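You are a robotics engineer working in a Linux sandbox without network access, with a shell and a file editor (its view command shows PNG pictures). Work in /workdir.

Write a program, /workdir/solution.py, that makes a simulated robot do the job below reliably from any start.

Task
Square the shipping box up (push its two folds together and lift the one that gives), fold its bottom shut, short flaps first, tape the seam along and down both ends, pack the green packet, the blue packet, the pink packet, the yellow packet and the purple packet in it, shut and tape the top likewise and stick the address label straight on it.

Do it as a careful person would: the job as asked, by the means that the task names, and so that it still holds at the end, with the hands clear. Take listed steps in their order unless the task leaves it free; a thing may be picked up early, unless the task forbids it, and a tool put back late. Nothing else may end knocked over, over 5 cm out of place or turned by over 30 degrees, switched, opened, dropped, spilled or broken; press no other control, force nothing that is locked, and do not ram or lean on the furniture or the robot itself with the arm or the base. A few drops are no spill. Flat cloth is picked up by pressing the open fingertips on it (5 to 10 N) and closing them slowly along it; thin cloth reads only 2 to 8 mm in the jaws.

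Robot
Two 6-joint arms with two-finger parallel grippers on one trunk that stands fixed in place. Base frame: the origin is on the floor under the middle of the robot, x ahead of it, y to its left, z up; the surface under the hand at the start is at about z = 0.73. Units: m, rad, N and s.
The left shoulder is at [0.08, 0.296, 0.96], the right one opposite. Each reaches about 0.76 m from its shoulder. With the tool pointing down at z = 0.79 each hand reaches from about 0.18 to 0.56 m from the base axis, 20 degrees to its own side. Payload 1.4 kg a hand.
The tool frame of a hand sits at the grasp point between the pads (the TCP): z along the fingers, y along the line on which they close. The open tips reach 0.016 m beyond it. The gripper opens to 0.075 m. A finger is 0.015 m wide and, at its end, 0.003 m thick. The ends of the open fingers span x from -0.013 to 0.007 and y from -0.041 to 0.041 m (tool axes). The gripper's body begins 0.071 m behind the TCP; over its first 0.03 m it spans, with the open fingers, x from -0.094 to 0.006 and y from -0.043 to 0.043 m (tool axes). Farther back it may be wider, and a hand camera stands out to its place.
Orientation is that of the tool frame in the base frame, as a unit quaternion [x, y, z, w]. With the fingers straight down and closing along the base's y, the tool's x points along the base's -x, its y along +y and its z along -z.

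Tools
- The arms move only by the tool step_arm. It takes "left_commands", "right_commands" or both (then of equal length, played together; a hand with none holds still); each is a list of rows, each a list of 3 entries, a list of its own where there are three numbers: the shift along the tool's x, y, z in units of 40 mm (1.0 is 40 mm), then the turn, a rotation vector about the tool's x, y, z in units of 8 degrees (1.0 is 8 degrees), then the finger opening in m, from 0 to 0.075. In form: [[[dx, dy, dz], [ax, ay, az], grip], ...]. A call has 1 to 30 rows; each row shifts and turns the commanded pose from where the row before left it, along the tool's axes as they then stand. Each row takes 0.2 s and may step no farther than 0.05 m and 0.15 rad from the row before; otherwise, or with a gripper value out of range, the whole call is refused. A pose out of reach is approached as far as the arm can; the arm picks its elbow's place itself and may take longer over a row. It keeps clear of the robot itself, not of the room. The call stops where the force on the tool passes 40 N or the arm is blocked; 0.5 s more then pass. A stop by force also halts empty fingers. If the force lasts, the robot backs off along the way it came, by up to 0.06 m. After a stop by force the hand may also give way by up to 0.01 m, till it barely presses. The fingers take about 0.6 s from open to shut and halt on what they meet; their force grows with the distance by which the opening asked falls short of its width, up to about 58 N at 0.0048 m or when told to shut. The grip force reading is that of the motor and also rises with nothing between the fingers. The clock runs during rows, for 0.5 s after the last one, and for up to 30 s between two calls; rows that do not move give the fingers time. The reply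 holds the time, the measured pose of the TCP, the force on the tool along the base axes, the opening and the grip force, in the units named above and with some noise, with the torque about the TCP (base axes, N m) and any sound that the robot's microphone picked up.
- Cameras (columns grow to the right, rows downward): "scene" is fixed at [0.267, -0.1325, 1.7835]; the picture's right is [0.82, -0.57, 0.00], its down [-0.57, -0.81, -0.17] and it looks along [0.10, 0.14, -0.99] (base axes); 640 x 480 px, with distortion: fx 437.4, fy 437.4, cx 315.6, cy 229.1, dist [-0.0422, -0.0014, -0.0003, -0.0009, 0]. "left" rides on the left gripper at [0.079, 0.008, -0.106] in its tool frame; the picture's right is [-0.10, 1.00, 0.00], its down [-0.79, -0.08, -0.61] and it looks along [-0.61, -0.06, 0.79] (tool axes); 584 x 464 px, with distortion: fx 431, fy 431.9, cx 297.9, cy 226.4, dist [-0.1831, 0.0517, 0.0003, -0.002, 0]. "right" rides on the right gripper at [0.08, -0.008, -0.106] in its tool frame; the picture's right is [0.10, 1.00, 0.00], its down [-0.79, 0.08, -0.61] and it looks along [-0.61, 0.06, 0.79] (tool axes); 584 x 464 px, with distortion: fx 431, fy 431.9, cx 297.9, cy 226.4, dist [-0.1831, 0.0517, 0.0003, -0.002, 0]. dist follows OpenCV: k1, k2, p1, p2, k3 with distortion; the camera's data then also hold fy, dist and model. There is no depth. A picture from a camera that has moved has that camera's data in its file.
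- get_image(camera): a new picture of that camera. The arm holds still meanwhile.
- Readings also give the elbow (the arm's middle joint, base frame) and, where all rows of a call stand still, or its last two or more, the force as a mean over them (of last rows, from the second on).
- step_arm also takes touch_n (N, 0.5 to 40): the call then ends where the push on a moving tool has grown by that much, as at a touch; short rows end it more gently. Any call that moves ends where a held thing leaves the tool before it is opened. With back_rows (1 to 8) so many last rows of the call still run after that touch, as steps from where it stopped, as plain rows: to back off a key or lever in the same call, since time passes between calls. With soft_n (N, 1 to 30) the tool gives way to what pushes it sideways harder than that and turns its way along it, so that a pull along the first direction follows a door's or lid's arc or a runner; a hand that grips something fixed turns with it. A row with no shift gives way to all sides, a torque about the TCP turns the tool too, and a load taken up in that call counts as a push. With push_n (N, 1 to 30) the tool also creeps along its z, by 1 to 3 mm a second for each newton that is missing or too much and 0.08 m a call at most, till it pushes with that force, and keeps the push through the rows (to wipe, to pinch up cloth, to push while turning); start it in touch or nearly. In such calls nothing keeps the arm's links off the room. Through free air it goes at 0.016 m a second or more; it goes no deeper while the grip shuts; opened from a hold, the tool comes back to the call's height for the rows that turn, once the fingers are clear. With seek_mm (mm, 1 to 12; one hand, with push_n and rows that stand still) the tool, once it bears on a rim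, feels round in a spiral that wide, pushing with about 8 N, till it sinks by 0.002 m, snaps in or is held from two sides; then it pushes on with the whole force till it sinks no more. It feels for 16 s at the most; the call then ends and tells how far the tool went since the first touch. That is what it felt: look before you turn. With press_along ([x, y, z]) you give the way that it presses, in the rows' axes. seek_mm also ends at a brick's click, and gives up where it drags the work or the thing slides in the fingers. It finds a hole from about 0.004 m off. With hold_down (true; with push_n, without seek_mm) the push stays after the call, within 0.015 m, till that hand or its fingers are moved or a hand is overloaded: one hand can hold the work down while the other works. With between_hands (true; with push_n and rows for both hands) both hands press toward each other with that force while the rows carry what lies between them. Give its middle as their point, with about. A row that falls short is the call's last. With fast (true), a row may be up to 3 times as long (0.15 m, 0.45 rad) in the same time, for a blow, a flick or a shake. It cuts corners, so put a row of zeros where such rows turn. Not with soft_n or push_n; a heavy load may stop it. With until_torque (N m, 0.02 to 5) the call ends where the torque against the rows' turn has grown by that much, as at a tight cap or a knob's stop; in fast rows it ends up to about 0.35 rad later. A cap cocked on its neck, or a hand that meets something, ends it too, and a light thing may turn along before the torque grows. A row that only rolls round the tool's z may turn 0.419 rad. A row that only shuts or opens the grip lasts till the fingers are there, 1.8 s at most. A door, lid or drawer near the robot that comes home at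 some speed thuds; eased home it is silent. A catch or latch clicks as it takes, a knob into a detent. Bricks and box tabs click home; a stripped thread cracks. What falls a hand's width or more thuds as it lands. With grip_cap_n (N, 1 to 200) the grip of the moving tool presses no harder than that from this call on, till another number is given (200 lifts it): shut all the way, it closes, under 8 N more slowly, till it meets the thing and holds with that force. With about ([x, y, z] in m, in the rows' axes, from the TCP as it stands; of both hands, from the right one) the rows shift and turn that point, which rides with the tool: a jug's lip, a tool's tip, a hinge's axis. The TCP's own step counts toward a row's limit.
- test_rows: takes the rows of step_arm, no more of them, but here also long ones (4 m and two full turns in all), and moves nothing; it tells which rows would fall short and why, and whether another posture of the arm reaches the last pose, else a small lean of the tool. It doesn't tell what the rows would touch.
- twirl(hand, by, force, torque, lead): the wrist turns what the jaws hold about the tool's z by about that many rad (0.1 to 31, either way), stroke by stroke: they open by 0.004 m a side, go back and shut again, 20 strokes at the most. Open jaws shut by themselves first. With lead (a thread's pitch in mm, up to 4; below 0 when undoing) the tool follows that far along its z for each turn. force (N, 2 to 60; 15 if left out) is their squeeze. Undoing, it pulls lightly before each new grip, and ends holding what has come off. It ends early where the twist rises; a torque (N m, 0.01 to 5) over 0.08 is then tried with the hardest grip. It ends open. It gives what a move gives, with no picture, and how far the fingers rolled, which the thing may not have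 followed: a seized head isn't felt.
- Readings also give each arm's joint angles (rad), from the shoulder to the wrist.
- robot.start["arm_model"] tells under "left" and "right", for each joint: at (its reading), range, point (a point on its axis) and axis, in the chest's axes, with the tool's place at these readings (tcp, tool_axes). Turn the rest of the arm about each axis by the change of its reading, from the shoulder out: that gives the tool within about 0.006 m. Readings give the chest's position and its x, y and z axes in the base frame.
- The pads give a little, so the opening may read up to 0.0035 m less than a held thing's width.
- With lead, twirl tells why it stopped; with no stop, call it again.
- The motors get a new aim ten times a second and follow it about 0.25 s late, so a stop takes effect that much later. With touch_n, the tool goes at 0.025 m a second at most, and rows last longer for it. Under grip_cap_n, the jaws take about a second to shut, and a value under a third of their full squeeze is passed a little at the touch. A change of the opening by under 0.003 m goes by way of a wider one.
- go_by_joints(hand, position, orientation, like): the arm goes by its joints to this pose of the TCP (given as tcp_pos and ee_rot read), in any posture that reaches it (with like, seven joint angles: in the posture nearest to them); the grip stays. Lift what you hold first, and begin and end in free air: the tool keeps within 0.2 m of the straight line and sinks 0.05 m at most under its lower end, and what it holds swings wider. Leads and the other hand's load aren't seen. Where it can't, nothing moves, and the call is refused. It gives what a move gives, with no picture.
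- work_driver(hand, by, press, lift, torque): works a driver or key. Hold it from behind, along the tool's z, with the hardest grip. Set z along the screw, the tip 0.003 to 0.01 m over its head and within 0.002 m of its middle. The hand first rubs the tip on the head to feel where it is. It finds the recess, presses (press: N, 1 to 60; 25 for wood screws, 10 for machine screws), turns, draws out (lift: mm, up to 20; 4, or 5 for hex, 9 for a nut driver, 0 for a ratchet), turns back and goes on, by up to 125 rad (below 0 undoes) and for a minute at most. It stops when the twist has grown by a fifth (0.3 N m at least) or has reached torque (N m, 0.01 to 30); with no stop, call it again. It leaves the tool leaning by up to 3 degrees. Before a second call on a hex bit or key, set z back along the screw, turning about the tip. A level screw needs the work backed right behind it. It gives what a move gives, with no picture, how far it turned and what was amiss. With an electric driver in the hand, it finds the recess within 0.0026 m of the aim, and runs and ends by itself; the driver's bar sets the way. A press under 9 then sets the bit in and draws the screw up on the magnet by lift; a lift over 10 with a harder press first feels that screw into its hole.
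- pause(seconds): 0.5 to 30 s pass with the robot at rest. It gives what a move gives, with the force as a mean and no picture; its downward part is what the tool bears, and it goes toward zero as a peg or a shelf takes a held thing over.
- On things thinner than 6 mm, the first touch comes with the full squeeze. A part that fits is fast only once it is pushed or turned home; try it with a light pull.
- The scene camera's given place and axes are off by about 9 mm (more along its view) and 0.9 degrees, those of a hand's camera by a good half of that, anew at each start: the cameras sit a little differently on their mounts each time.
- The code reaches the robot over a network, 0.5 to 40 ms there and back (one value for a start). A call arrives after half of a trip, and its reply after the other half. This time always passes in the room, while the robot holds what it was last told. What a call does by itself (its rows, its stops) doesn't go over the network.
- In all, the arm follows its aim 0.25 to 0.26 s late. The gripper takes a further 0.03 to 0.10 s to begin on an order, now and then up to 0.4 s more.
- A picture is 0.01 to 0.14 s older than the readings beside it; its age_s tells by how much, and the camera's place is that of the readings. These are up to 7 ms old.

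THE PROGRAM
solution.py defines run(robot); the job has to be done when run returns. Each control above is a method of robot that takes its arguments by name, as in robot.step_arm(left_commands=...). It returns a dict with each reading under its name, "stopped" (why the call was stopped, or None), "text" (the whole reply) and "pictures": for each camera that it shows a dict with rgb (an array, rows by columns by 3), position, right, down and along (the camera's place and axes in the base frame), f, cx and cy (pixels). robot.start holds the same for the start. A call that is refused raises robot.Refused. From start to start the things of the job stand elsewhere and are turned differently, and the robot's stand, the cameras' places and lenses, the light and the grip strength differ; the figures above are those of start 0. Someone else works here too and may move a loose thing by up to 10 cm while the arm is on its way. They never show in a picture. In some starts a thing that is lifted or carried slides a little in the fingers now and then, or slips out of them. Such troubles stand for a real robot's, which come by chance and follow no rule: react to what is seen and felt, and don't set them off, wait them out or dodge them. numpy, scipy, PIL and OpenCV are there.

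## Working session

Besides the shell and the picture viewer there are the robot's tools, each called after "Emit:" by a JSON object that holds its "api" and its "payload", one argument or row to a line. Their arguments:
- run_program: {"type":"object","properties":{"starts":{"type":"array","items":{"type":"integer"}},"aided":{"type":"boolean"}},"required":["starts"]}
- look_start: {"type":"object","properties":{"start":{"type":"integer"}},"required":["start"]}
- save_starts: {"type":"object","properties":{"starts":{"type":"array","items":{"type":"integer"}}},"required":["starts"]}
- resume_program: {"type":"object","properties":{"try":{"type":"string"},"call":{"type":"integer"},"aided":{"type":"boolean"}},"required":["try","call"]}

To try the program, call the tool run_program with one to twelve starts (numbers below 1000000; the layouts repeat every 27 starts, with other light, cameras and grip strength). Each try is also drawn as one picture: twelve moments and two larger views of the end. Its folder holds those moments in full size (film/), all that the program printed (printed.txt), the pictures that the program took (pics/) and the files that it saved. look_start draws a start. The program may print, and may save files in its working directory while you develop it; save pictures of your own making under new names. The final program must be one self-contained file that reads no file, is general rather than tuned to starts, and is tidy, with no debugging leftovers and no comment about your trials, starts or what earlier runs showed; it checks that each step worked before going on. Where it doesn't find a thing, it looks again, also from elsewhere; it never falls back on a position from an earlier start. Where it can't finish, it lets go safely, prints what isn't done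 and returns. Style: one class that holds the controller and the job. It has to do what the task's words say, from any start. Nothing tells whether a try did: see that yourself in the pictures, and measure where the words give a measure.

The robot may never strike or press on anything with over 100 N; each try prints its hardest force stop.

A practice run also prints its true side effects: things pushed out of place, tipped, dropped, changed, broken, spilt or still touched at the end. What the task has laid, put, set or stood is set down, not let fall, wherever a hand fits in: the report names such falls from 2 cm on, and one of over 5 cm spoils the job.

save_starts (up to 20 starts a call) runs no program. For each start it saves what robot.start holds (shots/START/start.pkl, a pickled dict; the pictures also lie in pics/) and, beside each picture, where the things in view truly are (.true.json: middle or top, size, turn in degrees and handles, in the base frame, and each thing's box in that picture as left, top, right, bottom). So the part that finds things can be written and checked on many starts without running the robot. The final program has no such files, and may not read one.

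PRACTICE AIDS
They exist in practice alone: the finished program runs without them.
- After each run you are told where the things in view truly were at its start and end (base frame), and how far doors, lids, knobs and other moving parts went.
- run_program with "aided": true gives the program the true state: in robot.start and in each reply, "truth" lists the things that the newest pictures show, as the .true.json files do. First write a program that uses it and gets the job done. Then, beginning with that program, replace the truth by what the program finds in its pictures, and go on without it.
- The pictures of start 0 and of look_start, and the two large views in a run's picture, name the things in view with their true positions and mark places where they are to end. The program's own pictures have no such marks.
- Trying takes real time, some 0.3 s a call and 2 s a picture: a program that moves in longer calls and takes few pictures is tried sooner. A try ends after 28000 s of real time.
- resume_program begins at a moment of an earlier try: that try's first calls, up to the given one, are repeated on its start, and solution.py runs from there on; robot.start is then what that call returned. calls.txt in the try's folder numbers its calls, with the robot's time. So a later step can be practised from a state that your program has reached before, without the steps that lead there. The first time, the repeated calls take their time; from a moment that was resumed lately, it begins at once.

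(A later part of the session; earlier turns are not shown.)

```bash
cd /workdir; cat src/25_room.py src/30_calib.py src/40_box.py
```

```text
    # ---------------------------------------------------------------- clearance

    @staticmethod
    @lru_cache(maxsize=None)
    def hand_shape(opening):
        """Balls on a gripper and its camera, in the tool frame: x, y, z, radius and the room that each wants at work."""
        points = []
        for z in (0.015, 0.005, -0.005, -0.02, -0.04, -0.055):
            back = np.interp(-z, [-0.015, 0, 0.02, 0.04, 0.055], [0.006, 0.019, 0.038, 0.06, 0.092])
            thick = np.interp(-z, [-0.015, 0, 0.02, 0.04, 0.055], [0.002, 0.005, 0.012, 0.022, 0.028])
            points += [(x, s * (opening / 2 + y), z) for x in np.linspace(0.005, -back, 2 + int(back / 0.025))
                       for s in (1, -1) for y in (0, thick)]
        wide = max(0.047, opening / 2 + 0.028)
        points += [(x, y, z) for x in np.linspace(0.006, -0.094, 5) for y in np.linspace(-wide, wide, 5) for z in (-0.064, -0.09)]
        points += [(x, y, z) for x in (0.06, 0.08, 0.1) for y in (-0.025, 0, 0.025) for z in (-0.1, -0.122, -0.145)]
        balls = [(*point, 0.0) for point in points] + [(x, 0, -0.125, 0.01) for x in (0.0, 0.02, 0.04)]
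        balls = np.array(balls + [(-0.045, 0, z, 0.032) for z in (-0.11, -0.13, -0.15, -0.17, -0.2)])
        return np.c_[balls, np.minimum(BERTH, 0.17 * (0.008 - balls[:, 2]))]

    def body(self, hand, q, opening=None):
        """The balls of an arm, its gripper and its cargo in the base frame."""
        tcp, rot, points, spins = self.forward(hand, q + self.offset[hand])
        balls = np.vstack([self.hand_shape(round(self.grip[hand] if opening is None else opening, 3)), self.cargo[hand]])
        balls[:, :3] = tcp + balls[:, :3] @ rot.T
        shares = np.linspace(0.25, 1, 6)[:, None]
        links = np.vstack([points[1] + (points[2] - points[1]) * shares[2:], points[2] + (points[3] - points[2]) * shares, points[4]])
        motor = points[[4, 4, 3]] + SIDE[hand] * spins[4] * [[0.035], [0.07], [0.045]]
        return np.vstack([balls, np.c_[links, np.full((len(links), 2), [0.04, BERTH])], np.c_[motor, np.full((3, 2), [0.033, BERTH])]])

    def blocks(self, box=None, but=()):
        """Everything solid, stacked; the box may be given in another state."""
        found = FIXED + [block for name, blocks in self.things.items() if name not in but for block in blocks]
        if "box" not in but and (box or self.box):
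            found = found + self.panels(box or self.box)
        return tuple(np.array(part) for part in zip(*found))

    def on_table(self, point, margin):
        return point[0] > self.edges[0] + margin and point[1] > self.edges[1] + margin

    @staticmethod
    def gaps(points, blocks):
        """Signed distance of each point from the nearest block."""
        centres, rots, halves = blocks
        beyond = np.abs((points - centres[:, None]) @ rots) - halves[:, None]
        return (np.sqrt((np.maximum(beyond, 0) ** 2).sum(-1)) + np.minimum(beyond.max(-1), 0)).min(0)

    def room(self, balls, blocks, other=None, at_work=True):
        """The least share of its wanted room that any ball has, from blocks and from the other arm's balls."""
        want = balls[:, 4] if at_work else np.full(len(balls), BERTH)
        share = ((self.gaps(balls[:, :3], blocks) - balls[:, 3])[want > 0] / want[want > 0]).min()
        if other is not None:
            share = min(share, ((cdist(balls[:, :3], other[:, :3]) - other[:, 3]).min(1) - balls[:, 3]).min() / (2 * BERTH))
        return share

    def rate(self, hand, route, scenes, others, floor):
        """How much room a route leaves, to things and to the joints' ends, and its joint readings."""
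        path = self.inverse(hand, np.array([way.place for way in route]), np.array([way.rot for way in route]))
        score = min(1.5, self.slack(path) / 0.12)
        for k in self.random.permutation(len(route)):
            if score <= floor:
                break
            score = min(score, self.room(self.body(hand, path[k], route[k].opening), scenes[k], others[k]))
        return score, path

    def choose(self, hand, make, low, high, scenes=None, others=None, first=None, tries=300, enough=1.0, cost=0.0):
        """Search between low and high for the parameters from which make() builds the roomiest route.

        Each parameter may have a cost per unit by which it differs from the first guess.
        """
        low, high = np.array(low, float), np.array(high, float)
        first = (low + high) / 2 if first is None else np.clip(first, low, high)
        best = []
        for i in range(tries):
            if i == 0:
                guess = first
            elif i < tries / 4:
                guess = self.random.uniform(low, high)
            else:
                parent = best[self.random.integers(len(best) if i < 0.75 * tries else 1)].values
                guess = np.clip(parent + (high - low) * self.random.normal(0, 0.15 - 0.13 * i / tries, len(low)), low, high)
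            route, price = make(*guess), np.sum(cost * np.abs(guess - first))
            scenes = scenes or [self.blocks()] * len(route)
            score, path = self.rate(hand, route, scenes, others or [None] * len(route), best[4].score + price if i > 4 else -np.inf)
            best = sorted(best + [Choice(min(score, enough) - price, route, path, guess)], key=lambda choice: -choice.score)[:5]
            if best[0].score >= enough:
                break
        return best[0]

    def travel(self, hand, goal, opening=None, speed=0.2, but=()):
        """Go to joint readings through free air, round whatever is in the way."""
        scene, other = self.blocks(but=but), self.body(OTHER[hand], self.goal[OTHER[hand]])
        openings = {self.grip[hand], self.grip[hand] if opening is None else opening}
        reach = np.array([1.0, 1.0, 0.9, 0.6, 0.5, 0.3])

        def room(q):
            return min(self.room(self.body(hand, q, gap), scene, other, False) for gap in openings)

        def nearby(q, spread):
            return np.clip(q + self.random.normal(0, spread, 6) / reach, self.low + 0.1, self.high - 0.1)

        def back_out(q):
            branch = [q]
            while room(branch[-1]) < 1.5 and len(branch) < 12:
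                branch.append(max([branch[-1]] + [nearby(branch[-1], 0.012) for _ in range(25)], key=room))
            return branch

        trees = [[back_out(q)] for q in (self.goal[hand], goal)]
        marks = np.array(trees[0][0] + trees[1][0])
        tight = np.array([room(q) for q in marks]) - 0.15

        def free(a, b):
            count = int(np.linalg.norm((b - a) * reach) / 0.03) + 1
            for share in self.random.permutation(count) + 1:
                q = a + (b - a) * share / count
                if room(q) < min(1.5, (tight + 5 * np.linalg.norm((marks - q) * reach, axis=1)).min()):
                    return False
            return True

        def length(path):
            return np.linalg.norm(np.diff(path, axis=0) * reach, axis=1).sum()

        path = trees[0][0] + trees[1][0][::-1] if free(trees[0][0][-1], trees[1][0][-1]) else None
        for i in range(3000):
            if path:
                break
            grown, far = trees[i % 2], trees[1 - i % 2]
            centre = grown[self.random.integers(len(grown))][-1] if i % 3 else (grown[0][-1] + far[0][-1]) / 2
            q = nearby(centre, self.random.uniform(0.03, 0.4))
            branch = min(grown, key=lambda branch: length([branch[-1], q]))
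            if free(branch[-1], q):
                grown.append(branch + [q])
                meet = min(far, key=lambda branch: length([branch[-1], q]))
                if free(q, meet[-1]):
                    path = (grown[-1] + meet[::-1])[::1 if i % 2 == 0 else -1]
        if not path:
            raise Setback("no free way for the %s arm" % hand)
        for i in range(30 + 5 * len(path)):
            if len(path) == 2:
                break
            k = self.random.integers(1, len(path) - 1)
            between = path[k - 1] + (path[k + 1] - path[k - 1]) * self.random.uniform()
            moved = path[k] + (between - path[k]) * self.random.uniform(0.1, 0.7) * (self.random.uniform(size=6) < 0.6)
            if free(path[k - 1], path[k + 1]):
                del path[k]
            elif length([path[k - 1], moved, path[k + 1]]) < length(path[k - 1:k + 2]) and free(path[k - 1], moved) \
                    and free(moved, path[k + 1]):
                path[k] = moved
        if opening is not None:
            self.grip[hand] = opening
        return self.swing(speed, **{hand: path[1:]})
    # ---------------------------------------------------------------- cameras

    def camera_pose(self, name, q=None):
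        place, rot = self.mount[name]
        if name == "scene":
            return place, rot
        tcp, tool = self.pose_at(name, self.joints(name) if q is None else q)
        return tcp + tool @ place, tool @ rot

    def look(self, name):
        """A new picture, with the calibrated place of its camera."""
        place, rot = self.camera_pose(name)
        return dict(name=name, rgb=np.ascontiguousarray(self.robot.get_image(camera=name)["pictures"][name]["rgb"]),
                    place=place, rot=rot, q=None if name == "scene" else self.joints(name))

    def project(self, view, points):
        """Pixels of points; those behind the camera or far outside its lens come out negative."""
        matrix, (k1, k2, p1, p2, _) = self.lens[view["name"]]
        local = (points - view["place"]) @ view["rot"]
        depth = np.maximum(local[..., 2], 1e-3)
        x, y = local[..., 0] / depth, local[..., 1] / depth
        r2 = x * x + y * y
        gain = 1 + k1 * r2 + k2 * r2 * r2
        u = (x * gain + 2 * p1 * x * y + p2 * (r2 + 2 * x * x)) * matrix[0, 0] + matrix[0, 2]
        v = (y * gain + 2 * p2 * x * y + p1 * (r2 + 2 * y * y)) * matrix[1, 1] + matrix[1, 2]
        return np.where((r2 < 1.5)[..., None], np.stack([u, v], -1), -99.0)

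    def undistort(self, view, pixels):
        matrix, dist = self.lens[view["name"]]
        pixels = np.asarray(pixels, float).reshape(-1, 1, 2)
        return cv2.undistortPointsIter(pixels, matrix, dist, None, None, (3, 30, 1e-6))[:, 0]

    def rays(self, view, pixels):
        flat = self.undistort(view, pixels)
        rays = np.c_[flat, np.ones(len(flat))] @ view["rot"].T
        return rays / np.linalg.norm(rays, axis=1)[:, None]

    def on_plane(self, view, pixels, height):
        rays = self.rays(view, pixels)
        return view["place"] + rays * ((height - view["place"][2]) / rays[:, 2:])

    def clear_of_gripper(self, view):
        """Mask of the pixels that the open gripper does not cover."""
        mask = np.full(view["rgb"].shape[:2], 255, np.uint8)
        if view["name"] in HANDS:
            place, rot = self.mount[view["name"]]
            own = dict(name=view["name"], place=place, rot=rot)
            hulls = [[(x, s * y, z) for x, y, z in ((0.012, 0.033, 0.02), (0.012, 0.048, 0.02), (-0.02, 0.033, 0.02),
                                                   (0.012, 0.062, -0.06), (-0.07, 0.033, -0.07), (0.012, 0.033, -0.07),
                                                   (-0.07, 0.09, -0.07))] for s in (1, -1)]
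            for hull in hulls:
                pixels = self.project(own, np.array(hull))
                cv2.fillConvexPoly(mask, cv2.convexHull(pixels[pixels[:, 1] > 0].astype(np.int32)), 0)
            mask[int(0.77 * len(mask)):] = 0
        return mask

    # ---------------------------------------------------------------- calibration

    def find_tracks(self, views):
        """Features seen in three or more views: rows of (view, point, x, y) and a first guess of the points."""
        sift, matcher = cv2.SIFT_create(1500, contrastThreshold=0.012, enable_precise_upscale=True), cv2.BFMatcher()
        found = []
        for view in views:
            grey = cv2.cvtColor(view["rgb"], cv2.COLOR_RGB2GRAY)
            keys, codes = sift.detectAndCompute(grey, self.clear_of_gripper(view))
            found.append((self.undistort(view, [key.pt for key in keys]), np.sqrt(codes / codes.sum(1)[:, None])))
        parent = {}

        def root(node):
            while parent.setdefault(node, node) != node:
                node = parent[node]
            return node

        for i, (flat_i, codes_i) in enumerate(found):
            for k, (flat_k, codes_k) in enumerate(found[:i]):
                pairs = np.array([(a.queryIdx, a.trainIdx) for a, b in matcher.knnMatch(codes_i, codes_k, k=2)
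                                  if a.distance < 0.75 * b.distance])
                if len(pairs) < 10:
                    continue
                good = cv2.findEssentialMat(flat_i[pairs[:, 0]], flat_k[pairs[:, 1]], np.eye(3), cv2.RANSAC, 0.999, 0.0025)[1]
                if good is not None and good.sum() >= 10:
                    for a, b in pairs[good[:, 0] > 0]:
                        parent[root((i, a))] = root((k, b))
        groups = {}
        for node in list(parent):
            groups.setdefault(root(node), []).append(node)
        rows, points = [], []
        for group in groups.values():
            if len(group) < 3 or len({i for i, _ in group}) < len(group):
                continue
            rays = np.array([unit(views[i]["rot"] @ np.r_[found[i][0][a], 1]) for i, a in group])
            eyes = np.array([views[i]["place"] for i, _ in group])
            across = np.eye(3) - rays[:, :, None] * rays[:, None]
            if np.linalg.eigvalsh(across.sum(0))[0] < 0.03:
                continue
            point = np.linalg.solve(across.sum(0), np.einsum("nij,nj->i", across, eyes))
            agree = np.sum((point - eyes) * rays, 1) / np.linalg.norm(point - eyes, axis=1)
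            if 0.65 < point[2] < 1.15 and agree.min() > np.cos(0.14):
                rows += [(i, len(points), *found[i][0][a]) for i, a in group]
                points.append(point)
        return np.array(rows), np.array(points)

    def adjust(self, views, rows, points):
        """Bundle adjustment for the joints' offsets and the cameras' mounts. Returns good features per view."""
        count = len(views)
        cam, pt, seen = rows[:, 0].astype(int), rows[:, 1].astype(int), rows[:, 2:]
        places, rots = np.array([v["place"] for v in views]), np.array([v["rot"] for v in views])
        given = dict(self.mount)
        slot = {"left": 6 * count, "right": 6 * count + 12, "scene": 6 * count + 24}
        arm_spread = np.r_[np.radians([1.5, 0.7, 0.7, 2.5, 2.5, 3.0]), 0.004, 0.004, 0.007, np.radians([0.35] * 3)]
        spread = np.r_[arm_spread, arm_spread, [0.01] * 3, np.radians([0.8] * 3)]
        unknown = np.zeros(30)
        for i in range(30):
            arm = points[pt] - places[cam]
            local = np.einsum("nji,nj->ni", rots[cam], arm)
            error = (local[:, :2] / local[:, 2:] - seen) * 430
            lens = np.zeros((len(local), 2, 3))
            lens[:, 0, 0] = lens[:, 1, 1] = 430 / local[:, 2]
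            lens[:, :, 2] = -430 * local[:, :2] / local[:, 2:] ** 2
            by_point = lens @ rots[cam].transpose(0, 2, 1)
            by_cam = np.concatenate([-by_point, by_point @ skew(arm)], 2)
            size = np.linalg.norm(error, axis=1)
            scale = max(0.5, 20 * 0.78 ** i)
            weight = (1 / (1 + (size / scale) ** 2) / scale ** 2)[:, None, None]
            normal, slope = np.zeros((6 * count + 30, 6 * count + 30)), np.zeros(6 * count + 30)
            point_normal, point_slope = np.tile(np.eye(3) * 100, (len(points), 1, 1)), np.zeros((len(points), 3))
            np.add.at(point_normal, pt, weight * by_point.transpose(0, 2, 1) @ by_point)
            np.add.at(point_slope, pt, np.einsum("nij,ni->nj", by_point * weight, error))
            link = np.zeros((count + 5, len(points), 6, 3))
            link[cam, pt] = weight * by_cam.transpose(0, 2, 1) @ by_point
            for k, view in enumerate(views):
                name, own = view["name"], slice(6 * k, 6 * k + 6)
                jac = (by_cam * np.sqrt(weight))[cam == k].reshape(-1, 6)
                normal[own, own] += jac.T @ jac
                slope[own] += jac.T @ (error * np.sqrt(weight[:, 0]))[cam == k].ravel()
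                place, rot = self.camera_pose(name, view["q"])
                jac = np.zeros((6, len(slope)))
                jac[:, own] = np.eye(6)
                if name == "scene":
                    jac[:, slot[name]:] = -np.eye(6)
                    trust = np.full(6, 1e4)
                else:
                    _, tool, pivots, spins = self.forward(name, self.true_joints(name, view["q"]))
                    jac[:, slot[name]:slot[name] + 6] = -np.vstack([cross(spins, place - pivots).T, spins.T])
                    jac[:, slot[name] + 6:slot[name] + 12] = -np.kron(np.eye(2), tool)
                    trust = 1 / np.r_[[0.0007] * 3, np.radians([0.12] * 3)]
                jac *= trust[:, None]
                normal += jac.T @ jac
                slope += jac.T @ (np.r_[places[k] - place, turn_of(rots[k] @ rot.T)] * trust)
            normal[-30:, -30:] += np.diag(spread ** -2.0)
            slope[-30:] += unknown / spread ** 2
            inverse = np.linalg.inv(point_normal)
            reduced = (link @ inverse).transpose(0, 2, 1, 3).reshape(len(slope), -1)
            link = link.transpose(0, 2, 1, 3).reshape(len(slope), -1)
            step = -np.linalg.solve(normal - reduced @ link.T, slope - reduced @ point_slope.ravel())
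            points = points - np.einsum("nij,nj->ni", inverse, point_slope + (link.T @ step).reshape(-1, 3))
            moves = step[:-30].reshape(-1, 6)
            places, rots = places + moves[:, :3], Rotation.from_rotvec(moves[:, 3:]).as_matrix() @ rots
            unknown += step[-30:]
            self.offset = {"left": unknown[:6].copy(), "right": unknown[12:18].copy()}
            for name, change in (("left", unknown[6:12]), ("right", unknown[18:24]), ("scene", unknown[24:])):
                self.mount[name] = (given[name][0] + change[:3], turn(change[3:]) @ given[name][1])
        for view, place, rot in zip(views, places, rots):
            view["place"], view["rot"] = place, rot
        return np.bincount(cam[size < 1.5], minlength=count)

    def calibrate(self):
        """Look at the table from many postures and work out where the hands and the cameras truly are."""
        self.swing(left=PARK, right=PARK)
        views = [self.look("scene")]
        for hand in HANDS:
            for q in TOUR - np.eye(6)[0] * (0.3 if hand == "left" else 0.0):
                self.swing(**{hand: q})
                views.append(self.look(hand))
            self.swing(**{hand: PARK})
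        self.adjust(views, *self.find_tracks(views))
        return views

    def shift_frame(self, rot, shift, views=()):
        """Restate the arms, the scene camera and the views in a frame moved by rot and shift."""
        self.base = (rot @ self.base[0], rot @ self.base[1] + shift)
        self.mount["scene"] = (rot @ self.mount["scene"][0] + shift, rot @ self.mount["scene"][1])
        for view in views:
            view["place"], view["rot"] = rot @ view["place"] + shift, rot @ view["rot"]


    # ---------------------------------------------------------------- the box's shape

    @staticmethod
    def panels(box):
        """Blocks of the four walls, the bottom's flaps and the top's. Axes: along the crease, away from it, outward."""
        lean = np.array([-np.cos(np.radians(box.skew)), np.sin(np.radians(box.skew)), 0])
        side = np.array([lean[1], -lean[0], 0])
        along, outward = np.array([lean, -lean, X, -X]), np.array([side, -side, -Y, Y])
        middle = np.array([X * LENGTH, -X * LENGTH, -lean * WIDTH, lean * WIDTH]) / 2 + outward * CARD / 2
        span = np.array([WIDTH, WIDTH, LENGTH, LENGTH]) / 2
        blocks = [(middle[i], np.column_stack([along[i], Z, outward[i]]), (span[i], HALF_HEIGHT[i], CARD / 2)) for i in range(4)]
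        for end, up in enumerate((-Z, Z)):
            for i, angle in enumerate(np.radians(box.flaps[end])):
                away, face = up * np.cos(angle) - outward[i] * np.sin(angle), outward[i] * np.cos(angle) + up * np.sin(angle)
                blocks.append((middle[i] + up * HALF_HEIGHT[i] + away * FLAP / 2, np.column_stack([along[i], away, face]),
                               (span[i] - 0.003, FLAP / 2, CARD / 2)))
        return [(box.centre + box.rot @ centre, box.rot @ rot, np.array(half)) for centre, rot, half in blocks]
```

```bash
cd /workdir; cat src/45_square.py src/50_turn.py src/55_flaps.py
```

```text
    # ---------------------------------------------------------------- squaring

    @staticmethod
    def flat_frame(box):
        """The point on the table under the flat box's left fold, and axes that run ahead, to the left and up."""
        frame = about(Z, heading(box.rot[:, 0]) - 90)
        return np.r_[box.centre[:2], TABLE] + frame @ Y * (LENGTH + WIDTH) / 2, frame

    def slide_flat(self, origin, frame):
        """Press on the flat box with both hands and draw it over the table."""
        start = self.flat_frame(self.box)
        routes = {}
        for hand, y in (("left", -0.04), ("right", -0.25)):
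            def route(*angles):
                return [touch(o + f @ [-0.03, y, z], f @ leaning(*angles), 0.0, -Z * push) for (o, f), z, push in (
                    (start, 0.04, 0), (start, 0.018, 0), (start, 0.009, 3), ((origin, frame), 0.009, 3), ((origin, frame), 0.04, 0))]
            choice = self.choose(hand, route, [0, -20, -40], [40, 30, 40], first=[15, 0 if hand == "left" else 20, 0])
            self.travel(hand, choice.path[0], 0.0)
            routes[hand] = choice.route
        for k, speed in ((1, 0.08), (2, 0.02), (3, 0.05), (4, 0.06)):
            self.move(speed, **{hand: route[k] for hand, route in routes.items()})

    def tips(self, hand):
        place, rot = self.pose(hand)
        return place + rot[:, 2] * 0.015

    def span(self):
        return np.linalg.norm(self.tips("left") - self.tips("right"))

    @staticmethod
    def fold_ways(frame, left, right, force, skew=0.0, down=0.0):
        """Waypoints for shut fingertips on the two folds, pushing them together."""
        push = unit(left - right) * force
        opened = np.clip((skew - 20) / 100, 0, 1.1)
        return dict(left=touch(left, frame @ leaning(10, -27 - 13 * opened, 15), 0.0, -push - Z * down),
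                    right=touch(right, frame @ leaning(24 - 4 * opened, 29 + opened, -18), 0.0, push - Z * down))

    def move_both(self, speed, steps):
        return self.move(speed, **{hand: [step[hand] for step in steps] for hand in HANDS})

    def square_once(self, height, spot):
        """Push the folds together, lift them till the walls give, and open the box beyond square. False if it stayed flat."""
        origin, frame = self.flat_frame(self.box)

        def flat(out, lifts, force=0.0, down=0.0):
            return self.fold_ways(frame, origin + frame @ [0.0, out, lifts[0]],
                                  origin + frame @ [0.0, -LENGTH - WIDTH - out, lifts[1]], force, 0, down)

        def arc(skew, tilt, force, out=0.0):
            long = LENGTH * np.array([0, np.cos(np.radians(tilt)), np.sin(np.radians(tilt))])
            short = WIDTH * np.array([0, -np.cos(np.radians(skew - tilt)), np.sin(np.radians(skew - tilt))])
            share = np.clip((skew - 30) / 60, 0, 1)
            hinge = origin + frame @ [0.0, -LENGTH, 0.0045] + share * np.r_[spot - (origin - frame[:, 1] * LENGTH / 2)[:2], 0]
            apart = unit(long - short) * out
            return self.fold_ways(frame, hinge + frame @ (long + apart * [1, 1, 0]), hinge + frame @ (short - apart), force, skew)

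        for hand, way in flat(0.012, (0.03, 0.03)).items():
            self.travel(hand, self.posture(hand, *way[:2]), 0.0)
        self.move_both(0.02, [flat(0.012, (0.002, 0.002), down=2)])
        level = np.array([self.tips(hand)[2] for hand in HANDS]) - TABLE + [0.0, height]
        self.move_both(0.02, [flat(0.012, level + 0.001), flat(0.003, level, 1), flat(0.003, level, 5)])
        self.say('level', level, [self.tips(hand)[2] - TABLE for hand in HANDS], self.span())
        if self.span() > 0.395:
            self.move_both(0.04, [flat(0.003, level + [0.03, 0.026], 7)])
        if self.span() > 0.395:
            self.move_both(0.1, [flat(0.003, level + [0.03, 0.026], 12)])
            before = self.span()
            self.move_both(0.1, [flat(0.003, level + [0.03, 0.026], 27)] * 2); true_box(self, ())
            self.move_both(0.05, [arc(27, 11, 22), arc(38, 14, 11)]); true_box(self, ())
            self.say('span', before, self.span())
            if 0.33 < self.span() < before - 0.008:
                self.move_both(0.09, [arc(55, 16, 6), arc(75, 19, 4), arc(95, 23, 3), arc(115, 28, 3), arc(135, 33, 4)]); true_box(self, ())
                self.state = self.robot.pause(seconds=8); true_box(self, ())
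                away = arc(88, 0.7, 0, 0.035)
                self.move_both(0.09, [arc(120, 26, 2), arc(108, 17, 1.5), arc(96, 6, 1), arc(90, 0.7, 0.3), away,
                                      {hand: way._replace(place=way.place + Z * 0.02) for hand, way in away.items()}])
                return True
            if self.span() > 0.33:
                self.move_both(0.06, [flat(0.003, level + 0.01, 5), flat(0.003, level + 0.001, 2), flat(0.014, level + 0.003)])
        self.move_both(0.08, [flat(0.014, (0.04, 0.04))])
        return False

    # ---------------------------------------------------------------- turning the box

    def set_on_table(self, box, lift=0.0):
        """The same box with its lowest corner on the table, or so far above it."""
        lowest = min(centre[2] - np.abs(rot[2]) @ half for centre, rot, half in self.panels(box))
        return box._replace(centre=box.centre + Z * (TABLE + lift - lowest))

    def side_for(self, hand, pair):
        """Of two facing walls or flaps, the one on that hand's side."""
        return max(pair, key=lambda index: SIDE[hand] * self.panels(self.box)[index][0][1])

    def plan_turn(self, pair, spot, swing, roll, driver, raised=0.0, spins=(-180, 180)):
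        """Routes that hold the box between two walls as in a lathe, roll it, swing it round and set it down at a spot.

        The driver's open fingertips roll it; the other hand's shut fingers are a pivot.
        """
        box = self.box
        axis = self.panels(box)[self.side_for("left", pair)][1][:, 2]
        shares = np.r_[0, 0, np.linspace(0, 1, 7), 1, 1]
        lifts = np.r_[0, 0, [0.03] * 7, 0, 0]
        outs = np.r_[0.025, [0] * 9, 0.025]
        states = [self.set_on_table(box._replace(centre=box.centre + (np.r_[spot, 0] - box.centre) * share,
                                                 rot=about(Z, swing * share) @ about(axis, roll * share) @ box.rot), up)
                  for share, up in zip(shares, lifts)]
        scenes = [self.blocks(state) for state in states]

        def grips(hand):
            for state, share, out in zip(states, shares, outs):
                centre, rot, _ = self.panels(state)[self.side_for(hand, pair)]
                yield centre + rot[:, 2] * (CARD / 2 + out) + rot[:, 1] * raised, rot, share

        def drive(held, spin, *leans):
            return [touch(point, rot @ about(Z, spin) @ about(Y, 180 + np.interp(share, [0, 1], leans)), OPEN)
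                    for point, rot, share in held]

        def pivot(held, spin, across, down):
            return [touch(point, about(Z, heading(-rot[:, 2]) + across) @ about(Y, 90 + down) @ about(Z, spin), 0.0)
                    for point, rot, _ in held]

        return states, {
            driver: self.choose(driver, partial(drive, list(grips(driver))), [spins[0], -42, -42], [spins[1], 42, 42], scenes),
            OTHER[driver]: self.choose(OTHER[driver], partial(pivot, list(grips(OTHER[driver]))), [-110, -35, 0], [110, 35, 40],
                                       scenes)}

    def turn_box(self, states, choices, squeeze=7.0):
        routes = {hand: choice.route for hand, choice in choices.items()}
        for hand, choice in choices.items():
            self.travel(hand, choice.path[0], choice.route[0].opening)
        pressed = {hand: [way._replace(push=unit(far.place + far.rot[:, 2] * 0.015 - way.place - way.rot[:, 2] * 0.015) * squeeze)
                          for way, far in zip(routes[hand], routes[OTHER[hand]])] for hand in HANDS}
        self.move(0.04, **{hand: [routes[hand][1], pressed[hand][1]] for hand in HANDS}); slips(self)
        for part in (slice(2, 3), slice(3, 5), slice(5, 7), slice(7, 9), slice(9, 10)):
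            self.move(0.08, **{hand: route[part] for hand, route in pressed.items()}); slips(self)
        self.move(0.05, **{hand: route[-2:] for hand, route in routes.items()})
        self.box = states[-1]

    def steer_box(self, spot, swing):
        """Pinch an upright long flap and slide the box to a spot, swinging it round."""
        box = self.box
        states = [box._replace(centre=box.centre + np.r_[spot - box.centre[:2], 0] * share, rot=about(Z, swing * share) @ box.rot)
                  for share in np.r_[0, np.linspace(0, 1, 5), 1]]

        def route(index, spin, along, lean):
            ways = []
            for state, depth in zip(states, [-0.025] + [0.02] * 5 + [-0.025]):
                centre, rot, _ = self.panels(state)[4 + 4 * self.upper_end() + index]
                tool = axes(-rot[:, 1], rot[:, 2] * spin) @ about(Y, lean)
                ways.append(touch(centre + rot @ [along, FLAP / 2 - depth, 0], tool, 0.04))
            return ways

        scenes = [self.blocks(state) for state in states]
        hand, choice = max(((hand, self.choose(hand, partial(route, index, spin), [-0.08, -60], [0.08, 60], scenes, tries=50))
                            for hand in HANDS for index in (2, 3) for spin in (1, -1)), key=lambda found: found[1].score)
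        self.say("steer", hand, choice.score, choice.values)
        self.travel(hand, choice.path[0], 0.04)
        self.move(0.07, **{hand: choice.route[1]})
        self.fingers(4, **{hand: 0.0})
        self.move(0.1, wait=1, **{hand: [way._replace(opening=0.0) for way in choice.route[2:-1]]})
        self.fingers(3, **{hand: 0.04})
        self.move(0.1, **{hand: choice.route[-1]})
        self.box = states[-1]

    # ---------------------------------------------------------------- flaps

    def upper_end(self):
        return int(self.box.rot[2, 2] > 0)

    def seam(self):
        """The middle of the box's upper face, and axes along the seam (away and to the left), across it and up."""
        along = self.box.rot[:, 0] * np.sign(self.box.rot[:, 0] @ [1, 1, 0])
        return self.box.centre + Z * (HALF_HEIGHT[2] + CARD / 2), about(Z, heading(along))

    def with_flaps(self, angles):
        """The box with some of its upper flaps (index -> angle) set anew."""
        flaps = self.box.flaps.astype(float)
        for index, angle in angles.items():
            flaps[self.upper_end(), index] = angle
        return self.box._replace(flaps=flaps)

    def fold_tracks(self, pair, onward):
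        """States of the box as two facing flaps fold together, and for each hand the point of its flap and the push on it.

        The pushes cancel. They trail the flaps' turn, so that the flap that stands more upright bears the greater moment.
        """
        angles = (0, 0, 14, 30, 48, *onward)
        states = [self.with_flaps(dict.fromkeys(pair, angle)) for angle in angles]
        tracks = {hand: [] for hand in HANDS}
        for k, (state, angle) in enumerate(zip(states, angles)):
            for hand in HANDS:
                centre, rot, half = self.panels(state)[4 + 4 * self.upper_end() + self.side_for(hand, pair)]
                push = rot @ [0, np.interp(angle, [0, 30, 60, 100], [0.1, 0.5, 0.5, 0.0]), -1] * np.interp(angle, *CREASE)
                tracks[hand].append((centre + rot @ [0, REACH - FLAP / 2, 0.003 if k else 0.025], push * 2 * half[0] / REACH))
        return states, tracks

    def plan_fold(self, hand, pair, states, track, others):
        """A route on which the shut fingertips follow a track on their flap."""
        outward = self.panels(self.box)[self.side_for(hand, pair)][1][:, 2]
        along = cross(Z, outward)
        angles = np.array([state.flaps[self.upper_end(), self.side_for(hand, pair)] for state in states])

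        def route(spin, twist, *leans):
            inward, sideways = np.interp(angles, [0, 92, 145], leans[:3]), np.interp(angles, [0, 92, 145], leans[3:])
            return [touch(point, about(outward, sideways[k]) @ about(along, inward[k]) @ axes(-Z, along)
                          @ about(Z, spin + twist * angles[k] / angles[-1]), 0.0, push) for k, (point, push) in enumerate(track)]

        scenes, plans = [self.blocks(state) for state in states], []
        for spin in (165, 90, 150, 0, -90):
            plans.append(self.choose(hand, route, [spin - 45, -40, 40, 10, -15, -45, -45, -30], [spin + 45, 40, 70, 60, 40, 45, 45, 30],
                                     scenes, others, first=[spin, 0, 50, 38, 12, 0, 0, 0], tries=250))
            if plans[-1].score > 0.85:
                break
        return max(plans, key=lambda plan: plan.score)

    def plan_short(self, deepest):
        """Routes for both hands; the first keeps to its own side of the box."""
        states, tracks = self.fold_tracks((0, 1), (72, 92, (92 + deepest) / 2, deepest))
        middle, frame = self.seam()
        fence = np.array([(*middle + frame @ [0.016, b, h], 0, 0) for b in np.arange(-0.08, 0.09, 0.02) for h in np.arange(0, 0.2, 0.02)])
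        right = self.plan_fold("right", (0, 1), states, tracks["right"], [fence] * len(states))
        return dict(right=right, left=self.plan_fold("left", (0, 1), states, tracks["left"], [self.body("right", q, 0.0) for q in right.path]))

    def fold_short(self, deepest=144, hold=10):
        """Fold both short flaps and hold them overbent till they stay."""
        plans = self.plan_short(deepest)
        self.say("short", *[(plan.score, plan.values) for plan in plans.values()])
        for hand, plan in plans.items():
            self.travel(hand, plan.path[0], 0.0)
        for part in (slice(1, 5), slice(5, None)):
            self.move(0.07, **{hand: plan.route[part] for hand, plan in plans.items()}); true_box(self, ())
        self.state = self.robot.pause(seconds=hold); true_box(self, ())
        self.move(0.1, **{hand: [way._replace(push=np.zeros(3)) for way in plan.route[-2:3:-1]] for hand, plan in plans.items()}); true_box(self, ())

    def astride(self, point, slant, pitch, push=np.zeros(3), opening=OPEN):
        """The right hand with its right fingertip on a point and the other toward the far side of the seam."""
        tool = self.seam()[1] @ about(Z, slant) @ about(Y, 90 + pitch)
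        return touch(point + tool[:, 1] * opening / 2, tool, opening, push)

    def fold_long(self):
        """Fold both long flaps and leave the right hand's fingers spread on the two, clear of the tape's start."""
        states, tracks = self.fold_tracks((2, 3), (68, 90, 90))
        along = self.seam()[1][:, 0]
        shares = [state.flaps[self.upper_end(), self.side_for("right", (2, 3))] / 90 for state in states]
        openings = [0.0] * (len(states) - 1) + [OPEN]

        def route(shift, slant, pitch, first_slant, first_pitch):
            return [self.astride(point + along * shift, np.interp(share, [0, 1], [first_slant, slant]),
                                 np.interp(share, [0, 1], [first_pitch, pitch]), push, opening)
                    for (point, push), share, opening in zip(tracks["right"], shares, openings)]

        right = self.choose("right", route, [0.0, 30, 42, 55, 10], [0.09, 52, 80, 90, 25], [self.blocks(state) for state in states],
                            [None] * (len(states) - 1) + [self.gun_sweep(slice(5))], tries=500)
        left = self.plan_fold("left", (2, 3), states, [(point + along * right.values[0], push) for point, push in tracks["left"]],
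                              [self.body("right", q, opening) for q, opening in zip(right.path, openings)])
        self.say("long", left.score, left.values, right.score, right.values)
        self.travel("right", right.path[0], 0.0)
        self.travel("left", left.path[0], 0.0)
        for part in (slice(1, 3), slice(3, 5), slice(5, 7)):
            self.move(0.06, left=left.route[part], right=right.route[part]); true_box(self, ())
            assert DRY or part.start != 3 or self.box.flaps[self.upper_end(), 2:].min() > 30
        shut, spread = right.route[-2:]
        self.move(0.06, wait=5, right=[shut._replace(place=shut.place + (spread.place - shut.place) * share, opening=OPEN * share)
                                       for share in (0.25, 0.5, 0.75, 1.0)]); true_box(self, ())
        off = left.route[-1]._replace(push=np.zeros(3))
        self.move(0.06, left=[off, off._replace(place=off.place - off.rot[:, 2] * 0.02 + Z * 0.01)], right=spread._replace(push=-12 * Z))
        true_box(self, ())
```

```bash
cd /workdir; cat src/60_gun.py src/65_tape.py src/70_pack.py
```

```text
    # ---------------------------------------------------------------- the tape gun

    @staticmethod
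    def gun_blocks(centre, rot):
        return [(centre + rot @ middle, rot, np.array(half)) for middle, half in GUN_PARTS]

    def set_gun(self, centre, rot):
        self.gun = (centre, rot)
        self.things["gun"] = self.gun_blocks(centre, rot)

    @staticmethod
    def gun_grasp(lean, backward):
        """The TCP and the tool's axes in the gun's frame."""
        return touch(HANDLE, leaning(lean, 0, 180 * backward))[:2]

    def set_held(self, held):
        """Note how the left hand holds the gun."""
        self.held = held
        ring = np.array([(np.cos(a), np.sin(a), 0) for a in np.arange(0, 6.28, 0.524)])
        outline = np.vstack([ROLL + ring * ROLL_RADIUS, [(0.1, -0.05, 0), (0.127, -0.026, 0), (-0.02, -0.035, 0)]])
        points = np.vstack([outline + Z * GUN_HEIGHT, outline - Z * GUN_HEIGHT])
        want = np.minimum(BERTH, 0.06 * np.linalg.norm((points - ROLLER)[:, :2], axis=1))
        balls = np.vstack([np.c_[points, 0 * want, want], [(*ROLLER + Z * z, ROLLER_RADIUS, 0) for z in (-0.018, 0.018)],
                           [(u, -0.0175, 0, 0.016, 0.01) for u in (-0.14, -0.11, -0.08)]])
        balls[:, :3] = (balls[:, :3] - held[0]) @ held[1]
        self.cargo["left"] = balls
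        self.load["left"] = (GUN_MASS, (GUN_BALANCE - held[0]) @ held[1])

    def gun_way(self, place, rot, point=np.zeros(3), push=np.zeros(3)):
        """The waypoint that brings a point of the held gun to a place, pushing there."""
        arm = rot @ (point - self.held[0])
        return Way(place - arm, rot @ self.held[1], None, np.r_[push, np.cross(arm, push)])

    def gun_pose(self):
        place, tool = self.pose("left")
        rot = tool @ self.held[1].T
        return place - rot @ self.held[0], rot

    def grasp_route(self, centre, rot, lean, backward):
        place, tool = self.gun_grasp(lean, backward)
        return [Way(centre + rot @ place + Z * height, rot @ tool, 0.05) for height in (0.07, 0.0)]

    def take_gun(self, lean, backward):
        centre, rot = self.gun
        over, down = self.grasp_route(centre, rot, lean, backward)
        self.travel("left", self.posture("left", *over[:2]), 0.05)
        self.move(0.08, left=down)
        self.fingers(5, left=0.0)
        place, tool = self.pose("left")
        held = rot.T @ (place - centre)
        held[1] = HANDLE[1]
        self.set_held((held, axes(rot.T @ tool[:, 2] * [1, 0, 1], -Y if backward else Y)))
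        del self.things["gun"]
        self.move(0.05, left=self.gun_way(centre + Z * 0.05, rot))

    def lay_gun(self, centre, rot):
        over = self.gun_way(centre + Z * 0.05, rot)
        self.travel("left", self.posture("left", *over[:2]), speed=0.15)
        self.move(0.06, left=self.gun_way(centre + Z * 0.012, rot))
        self.move(0.02, left=self.gun_way(centre - Z * 0.002, rot))
        centre, rot = self.gun_pose()
        self.load["left"], self.cargo["left"] = None, np.zeros((0, 5))
        self.fingers(2, left=0.0)
        self.fingers(4, left=0.05)
        place, tool = self.target("left")
        self.move(0.08, left=Way(place + Z * 0.07, tool))
        self.set_gun(np.r_[centre[:2], TABLE + GUN_HEIGHT], about(Z, heading(rot[:, 0])))

    def park_gun(self, left_of):
        """Move the gun to a place to the left of the work where it can be taken either way round."""
        self.gun_home = home, home_rot = self.gun
        nearest = (home + home_rot @ [-0.155, 0, 0])[0] - 0.01
        outline = np.array([(-0.155, -0.03, 0), (-0.02, -0.05, 0), (-0.02, 0.06, 0), (0.09, 0.06, 0), (0.153, -0.063, 0)])

        def pose(x, y, yaw):
            rot = about(Z, yaw)
            corners = outline @ rot.T
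            return np.array([nearest + x - corners[:, 0].min(), left_of + y - corners[:, 1].min(), home[2]]), rot

        def route(lean, *rest):
            return (self.grasp_route(home, home_rot, lean, False) + self.grasp_route(*pose(*rest), lean, False)
                    + self.grasp_route(*pose(*rest), BACKWARD_LEAN, True))

        choice = self.choose("left", route, [0, -0.05, 0, -100], [45, 0.06, 0.08, -10], [self.blocks(but=["gun"])] * 6,
                             first=[20, 0.02, 0, -30], tries=400)
        self.say("park", choice.score, choice.values)
        self.gun_lean, self.gun_rest = choice.values[0], pose(*choice.values[1:])
        self.take_gun(self.gun_lean, False)
        self.lay_gun(*self.gun_rest)

    # ---------------------------------------------------------------- taping

    def roller_way(self, along, height, tilt, normal=0.0, force=0.0):
        """The gun, nose down and tilted, with its roller on a point of the box; the surface's normal is turned from upright."""
        middle, frame = self.seam()
        outward = frame @ about(Y, normal) @ Z
        rot = frame @ about(Y, -tilt) @ np.column_stack([-Z, -X, Y])
        return self.gun_way(middle + frame @ [along, 0, height] + outward * ROLLER_RADIUS, rot, ROLLER, -outward * force)

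    def tape_route(self):
        """The gun's poses from the near wall over the top to the far wall, the cut and the way back."""
        return [self.roller_way(*place) for place in (
            (-END - 0.025, -TAIL, 0, -90), (-END, -TAIL, 0, -90), (-END, 0.008, 0, -90), (-END + 0.03, 0, 0), (-0.06, 0, 0),
            (0, 0, -10), (0.06, 0, -25), (0.085, 0, LAST_TILT), (END + 0.015, 0, LAST_TILT), (END, -TAIL, LAST_TILT, 90),
            (END + 0.02, -TAIL, CUT_TILT, 90), (END + 0.02, 0.015, CUT_TILT, 90))]

    def gun_sweep(self, part):
        """The balls that the left arm and the gun fill on a part of the taping route."""
        kept = self.held, self.load["left"], self.cargo["left"]
        self.set_held(self.gun_grasp(BACKWARD_LEAN, True))
        balls = np.vstack([self.body("left", self.inverse("left", *way[:2]), 0.022) for way in self.tape_route()[part]])
        self.held, self.load["left"], self.cargo["left"] = kept
        return balls

    def roller(self):
        """Where the roller's axle is, along the seam, across it and above it."""
        (middle, frame), (centre, rot) = self.seam(), self.gun_pose()
        return (centre + rot @ ROLLER - middle) @ frame

    def tape_seam(self):
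        """Roll the tape up the near wall, along the seam and down the far wall, and cut it. The right hand holds the box."""
        way, (middle, frame) = self.roller_way, self.seam()

        def roll(*ways, speed=0.05):
            self.move(speed, left=list(ways)); where(self)
            return str(self.state.get("heard"))

        def aside(along, *angles):
            return [self.astride(middle + frame @ [along, -0.062, height], *angles, -Z * push, 0.0) for height, push in ((0.025, 0), (0.002, 12))]

        hold = self.choose("right", aside, [-0.04, 40, 30], [0.03, 110, 70], others=[self.gun_sweep(slice(4, None))] * 2)
        self.say("hold", hold.score, hold.values)
        self.travel("left", self.posture("left", *self.tape_route()[0][:2]), speed=0.15)
        roll(way(-END, -TAIL, 0, -90), way(-END, -TAIL, 0, -90, WALL_PRESS), speed=0.03)
        roll(way(-END, -0.01, 0, -90, WALL_PRESS), way(-END, 0.008, 0, -90, 2.5), speed=0.04)
        if self.roller()[0] < -END:
            raise Setback("the roller didn't get onto the box")
        roll(way(-END + 0.03, 0, 0, 0, TOP_PRESS), way(-0.06, 0, 0, 0, TOP_PRESS))
        place, tool = self.target("right")
        self.move(0.12, right=[Way(place, tool), Way(place + Z * 0.02, tool)] + hold.route)
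        roll(way(0, 0, -10, 0, TOP_PRESS), way(0.06, 0, -25, 0, TOP_PRESS), way(0.085, 0, LAST_TILT, 0, TOP_PRESS))
        lead = self.roller()[0] - 0.085
        roll(way(END - lead, 0, LAST_TILT, 0, TOP_PRESS), way(END + 0.012 - lead, 0, LAST_TILT, 0, 4.5), speed=0.04)
        if self.roller()[2] > 0.003:
            raise Setback("the roller didn't get over the far edge")
        roll(way(END, -0.02, LAST_TILT, 90), way(END, -0.02, LAST_TILT, 90, WALL_PRESS), way(END, -TAIL, LAST_TILT, 90, WALL_PRESS), speed=0.04)
        roll(way(END, -TAIL, CUT_TILT, 90, 2.0), speed=0.04)
        roll(*self.tape_route()[-2:], speed=0.08)
        self.move(0.12, right=[hold.route[1]._replace(push=np.zeros(3)), hold.route[0]])

    # ---------------------------------------------------------------- packing

    def plan_pick(self, name, hand, pose, wanted=0.0, tries=100):
        """The best grasp across a packet's width, leaning as nearly as wanted about the jaws' line."""
        (centre, rot), (_, width, height) = pose, PACKETS[name]

        def route(spin, lean, off, side):
            tool = rot @ about(Z, spin + off) @ leaning(lean, side)
            point = centre + Z * (height / 2 - BITE) + tool[:, 2] * [0.008, 0.008, 0]
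            return [touch(point + Z * up, tool, width + 0.022) for up in (0.045, 0.0)]

        scenes = [self.blocks(but=[name])] * 2
        return max((self.choose(hand, partial(route, spin), [-35, -18, -12], [52, 18, 12], scenes, first=[wanted, 0, 0],
                                tries=tries, cost=np.array([0.003, 0.005, 0.01])) for spin in (0, 180)),
                   key=lambda choice: choice.score)

    def plan_place(self, name, hand, slot):
        """A way down into the box that ends with the packet's lowest edge on the floor, at a slot along and across the seam."""
        (middle, frame), (_, width, height) = self.seam(), PACKETS[name]

        def route(spin, lean, side, yaw, first_lean, first_side, along, across):
            tool, first = (frame @ about(Z, yaw) @ about(X, s) @ about(Y, -a) @ leaning(0, 0, spin)
                           for a, s in ((lean, side), (first_lean, first_side)))
            edge = -Y * np.sign(side) * width / 2
            point = np.r_[slot, 0] + edge + about(X, side) @ (Z * (height - BITE) - edge) + X * 0.008 * np.sin(np.radians(lean))
            down, over = np.r_[middle[:2], FLOOR] + frame @ point, middle + frame @ [along, across, FLAP + 0.055]
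            twist = turn_of(first.T @ tool)
            return [touch(over + (down - over) * share, first @ turn(twist * min(1.0, 1.5 * share)), width + 0.008)
                    for share in (0, 0.25, 0.5, 0.78, 1)]

        lean, side = slot[0] / 0.0021, slot[1] / 0.0022
        return max((self.choose(hand, partial(route, spin), [lean - 15, side - 10, -8, -45, -40, -0.06, -0.04],
                                [lean + 15, side + 10, 8, 45, 40, 0.06, 0.04], [self.blocks(but=PACKETS)] * 5,
                                first=[lean, side, 0, lean, side, 0, 0], tries=250, cost=np.r_[[0.002] * 5, 0.3, 0.3])
                    for spin in (0, 0 if lean > 15 else 180)),
                   key=lambda choice: choice.score)

    def drag(self, name, places):
        """Press on a packet and draw it to where one of the hands that have a way into the box can grasp it."""
        (centre, rot, half), scene = self.things[name][0], self.blocks(but=[name])
        outline = np.array([(u, v, 0.5) for u in (-1, -0.5, 0, 0.5, 1) for v in (-1, 0, 1)]) * half @ rot.T + centre

        def free(shift):
            gaps = [self.gaps(outline + shift * share, scene).min() for share in np.linspace(0, 1, 7)]
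            return min(gaps) > min(0.012, gaps[0] - 0.001) and self.on_table(centre + shift, 0.05)

        def route(shift, u, v, spin, yaw, lean, last_lean):
            point = centre + rot @ [u, v, half[2]]
            return [touch(point + shift * share + Z * up, about(Z, yaw) @ about(Y, 180 - lean - (last_lean - lean) * share) @ about(Z, spin),
                          0.0, -Z * push)
                    for share, up, push in ((0, 0.025, 0), (0, 0.003, 0), (0, 0.001, 3.5), (0.5, 0.001, 3.5), (1, 0.001, 3.5), (1, 0.025, 0))]

        shifts = [about(Z, yaw) @ X * length for length in (0.04, 0.08, 0.12, 0.17) for yaw in range(0, 360, 20)]
        shifts = [shift for shift in shifts if shift[0] < 0.05 and free(shift)]
        worth = [max(self.plan_pick(name, hand, (centre + shift, rot), tries=24).score for hand in places) - np.linalg.norm(shift)
                 for shift in shifts]
        plans = []
        for k in np.argsort(worth)[::-1][:12]:
            for hand in HANDS:
                ahead = heading(centre - ARM_ROOT * [1, SIDE[hand], 1])
                plan = self.choose(hand, partial(route, shifts[k]), [-0.6 * half[0], -0.4 * half[1], -180, ahead - 60, 0, 0],
                                   [0.6 * half[0], 0.4 * half[1], 180, ahead + 60, 65, 65], tries=250, cost=np.array([4, 8, 0, 0, 0, 0]))
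                plans.append((min(plan.score, 0.6), worth[k], hand, plan, shifts[k]))
            if max(plan[0] for plan in plans) >= 0.6:
                break
        score, _, hand, plan, shift = max(plans, key=lambda plan: plan[:2], default=(0,) * 5)
        self.say("drag", name, hand, score, _, shift, plan and plan.values)
        if score < 0.25:
            raise Setback("the %s packet is out of reach" % name)
        self.travel(hand, plan.path[0], 0.0)
        self.move(0.025, **{hand: plan.route[1:3]})
        self.move(0.06, **{hand: plan.route[3:5] + [plan.route[4]._replace(push=np.zeros(3)), plan.route[5]]})
        self.things[name] = [(centre + shift, rot, half)]

    def carry(self, name, hand, pick, place):
        """Grasp a packet and set it down in the box. The loosened jaws let it turn flat as it meets the floor."""
        centre, rot, half = self.things[name][0]
        self.travel(hand, pick.path[0], pick.route[0].opening)
        self.move(0.06, **{hand: pick.route[1]})
        self.fingers(6, dict(grip_cap_n=22), **{hand: 0.0})
        tcp, tool = self.pose(hand)
        corners = np.array([(u, v, w) for u in (-1, 0, 1) for v in (-1, 1) for w in (-1, 1)]) * half @ rot.T + centre
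        self.cargo[hand] = np.c_[(corners - tcp) @ tool, np.zeros((len(corners), 2))]
        del self.things[name]
        self.move(0.08, **{hand: pick.route[0]._replace(opening=0.0)})
        self.travel(hand, place.path[0]); self.note(name)
        way_in = [way._replace(opening=0.0) for way in place.route]
        self.move(0.12, **{hand: way_in[1:-1]}); self.note(name)
        self.move(0.035, 1, dict(grip_cap_n=4), **{hand: [way_in[-1], way_in[-1]._replace(push=-3 * Z)]}); self.note(name)
        self.cargo[hand] = np.zeros((0, 5))
        self.move(0.1, 3, **{hand: place.route[-1]}); self.note(name)
        self.move(0.12, 0, dict(grip_cap_n=200), **{hand: place.route[-2::-1]}); self.note(name)

    def pack(self, name):
        places = {hand: self.plan_place(name, hand, np.array(SLOTS[name])) for hand in HANDS}
        places = {hand: place for hand, place in places.items() if place.score > 0.5}
        for _ in range(5):
            pose = self.find_packet(name)
            picks = {hand: self.plan_pick(name, hand, pose, max(0, place.values[0])) for hand, place in places.items()}
            hand = max(picks, key=lambda hand: picks[hand].score)
            self.say("pack", name, hand, picks[hand].score, picks[hand].values, places[hand].score, places[hand].values)
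            if picks[hand].score > 0.5:
                self.travel(OTHER[hand], PARK)
                return self.carry(name, hand, picks[hand], places[hand])
            self.drag(name, places)
        raise Setback("the %s packet can't be grasped" % name)
```

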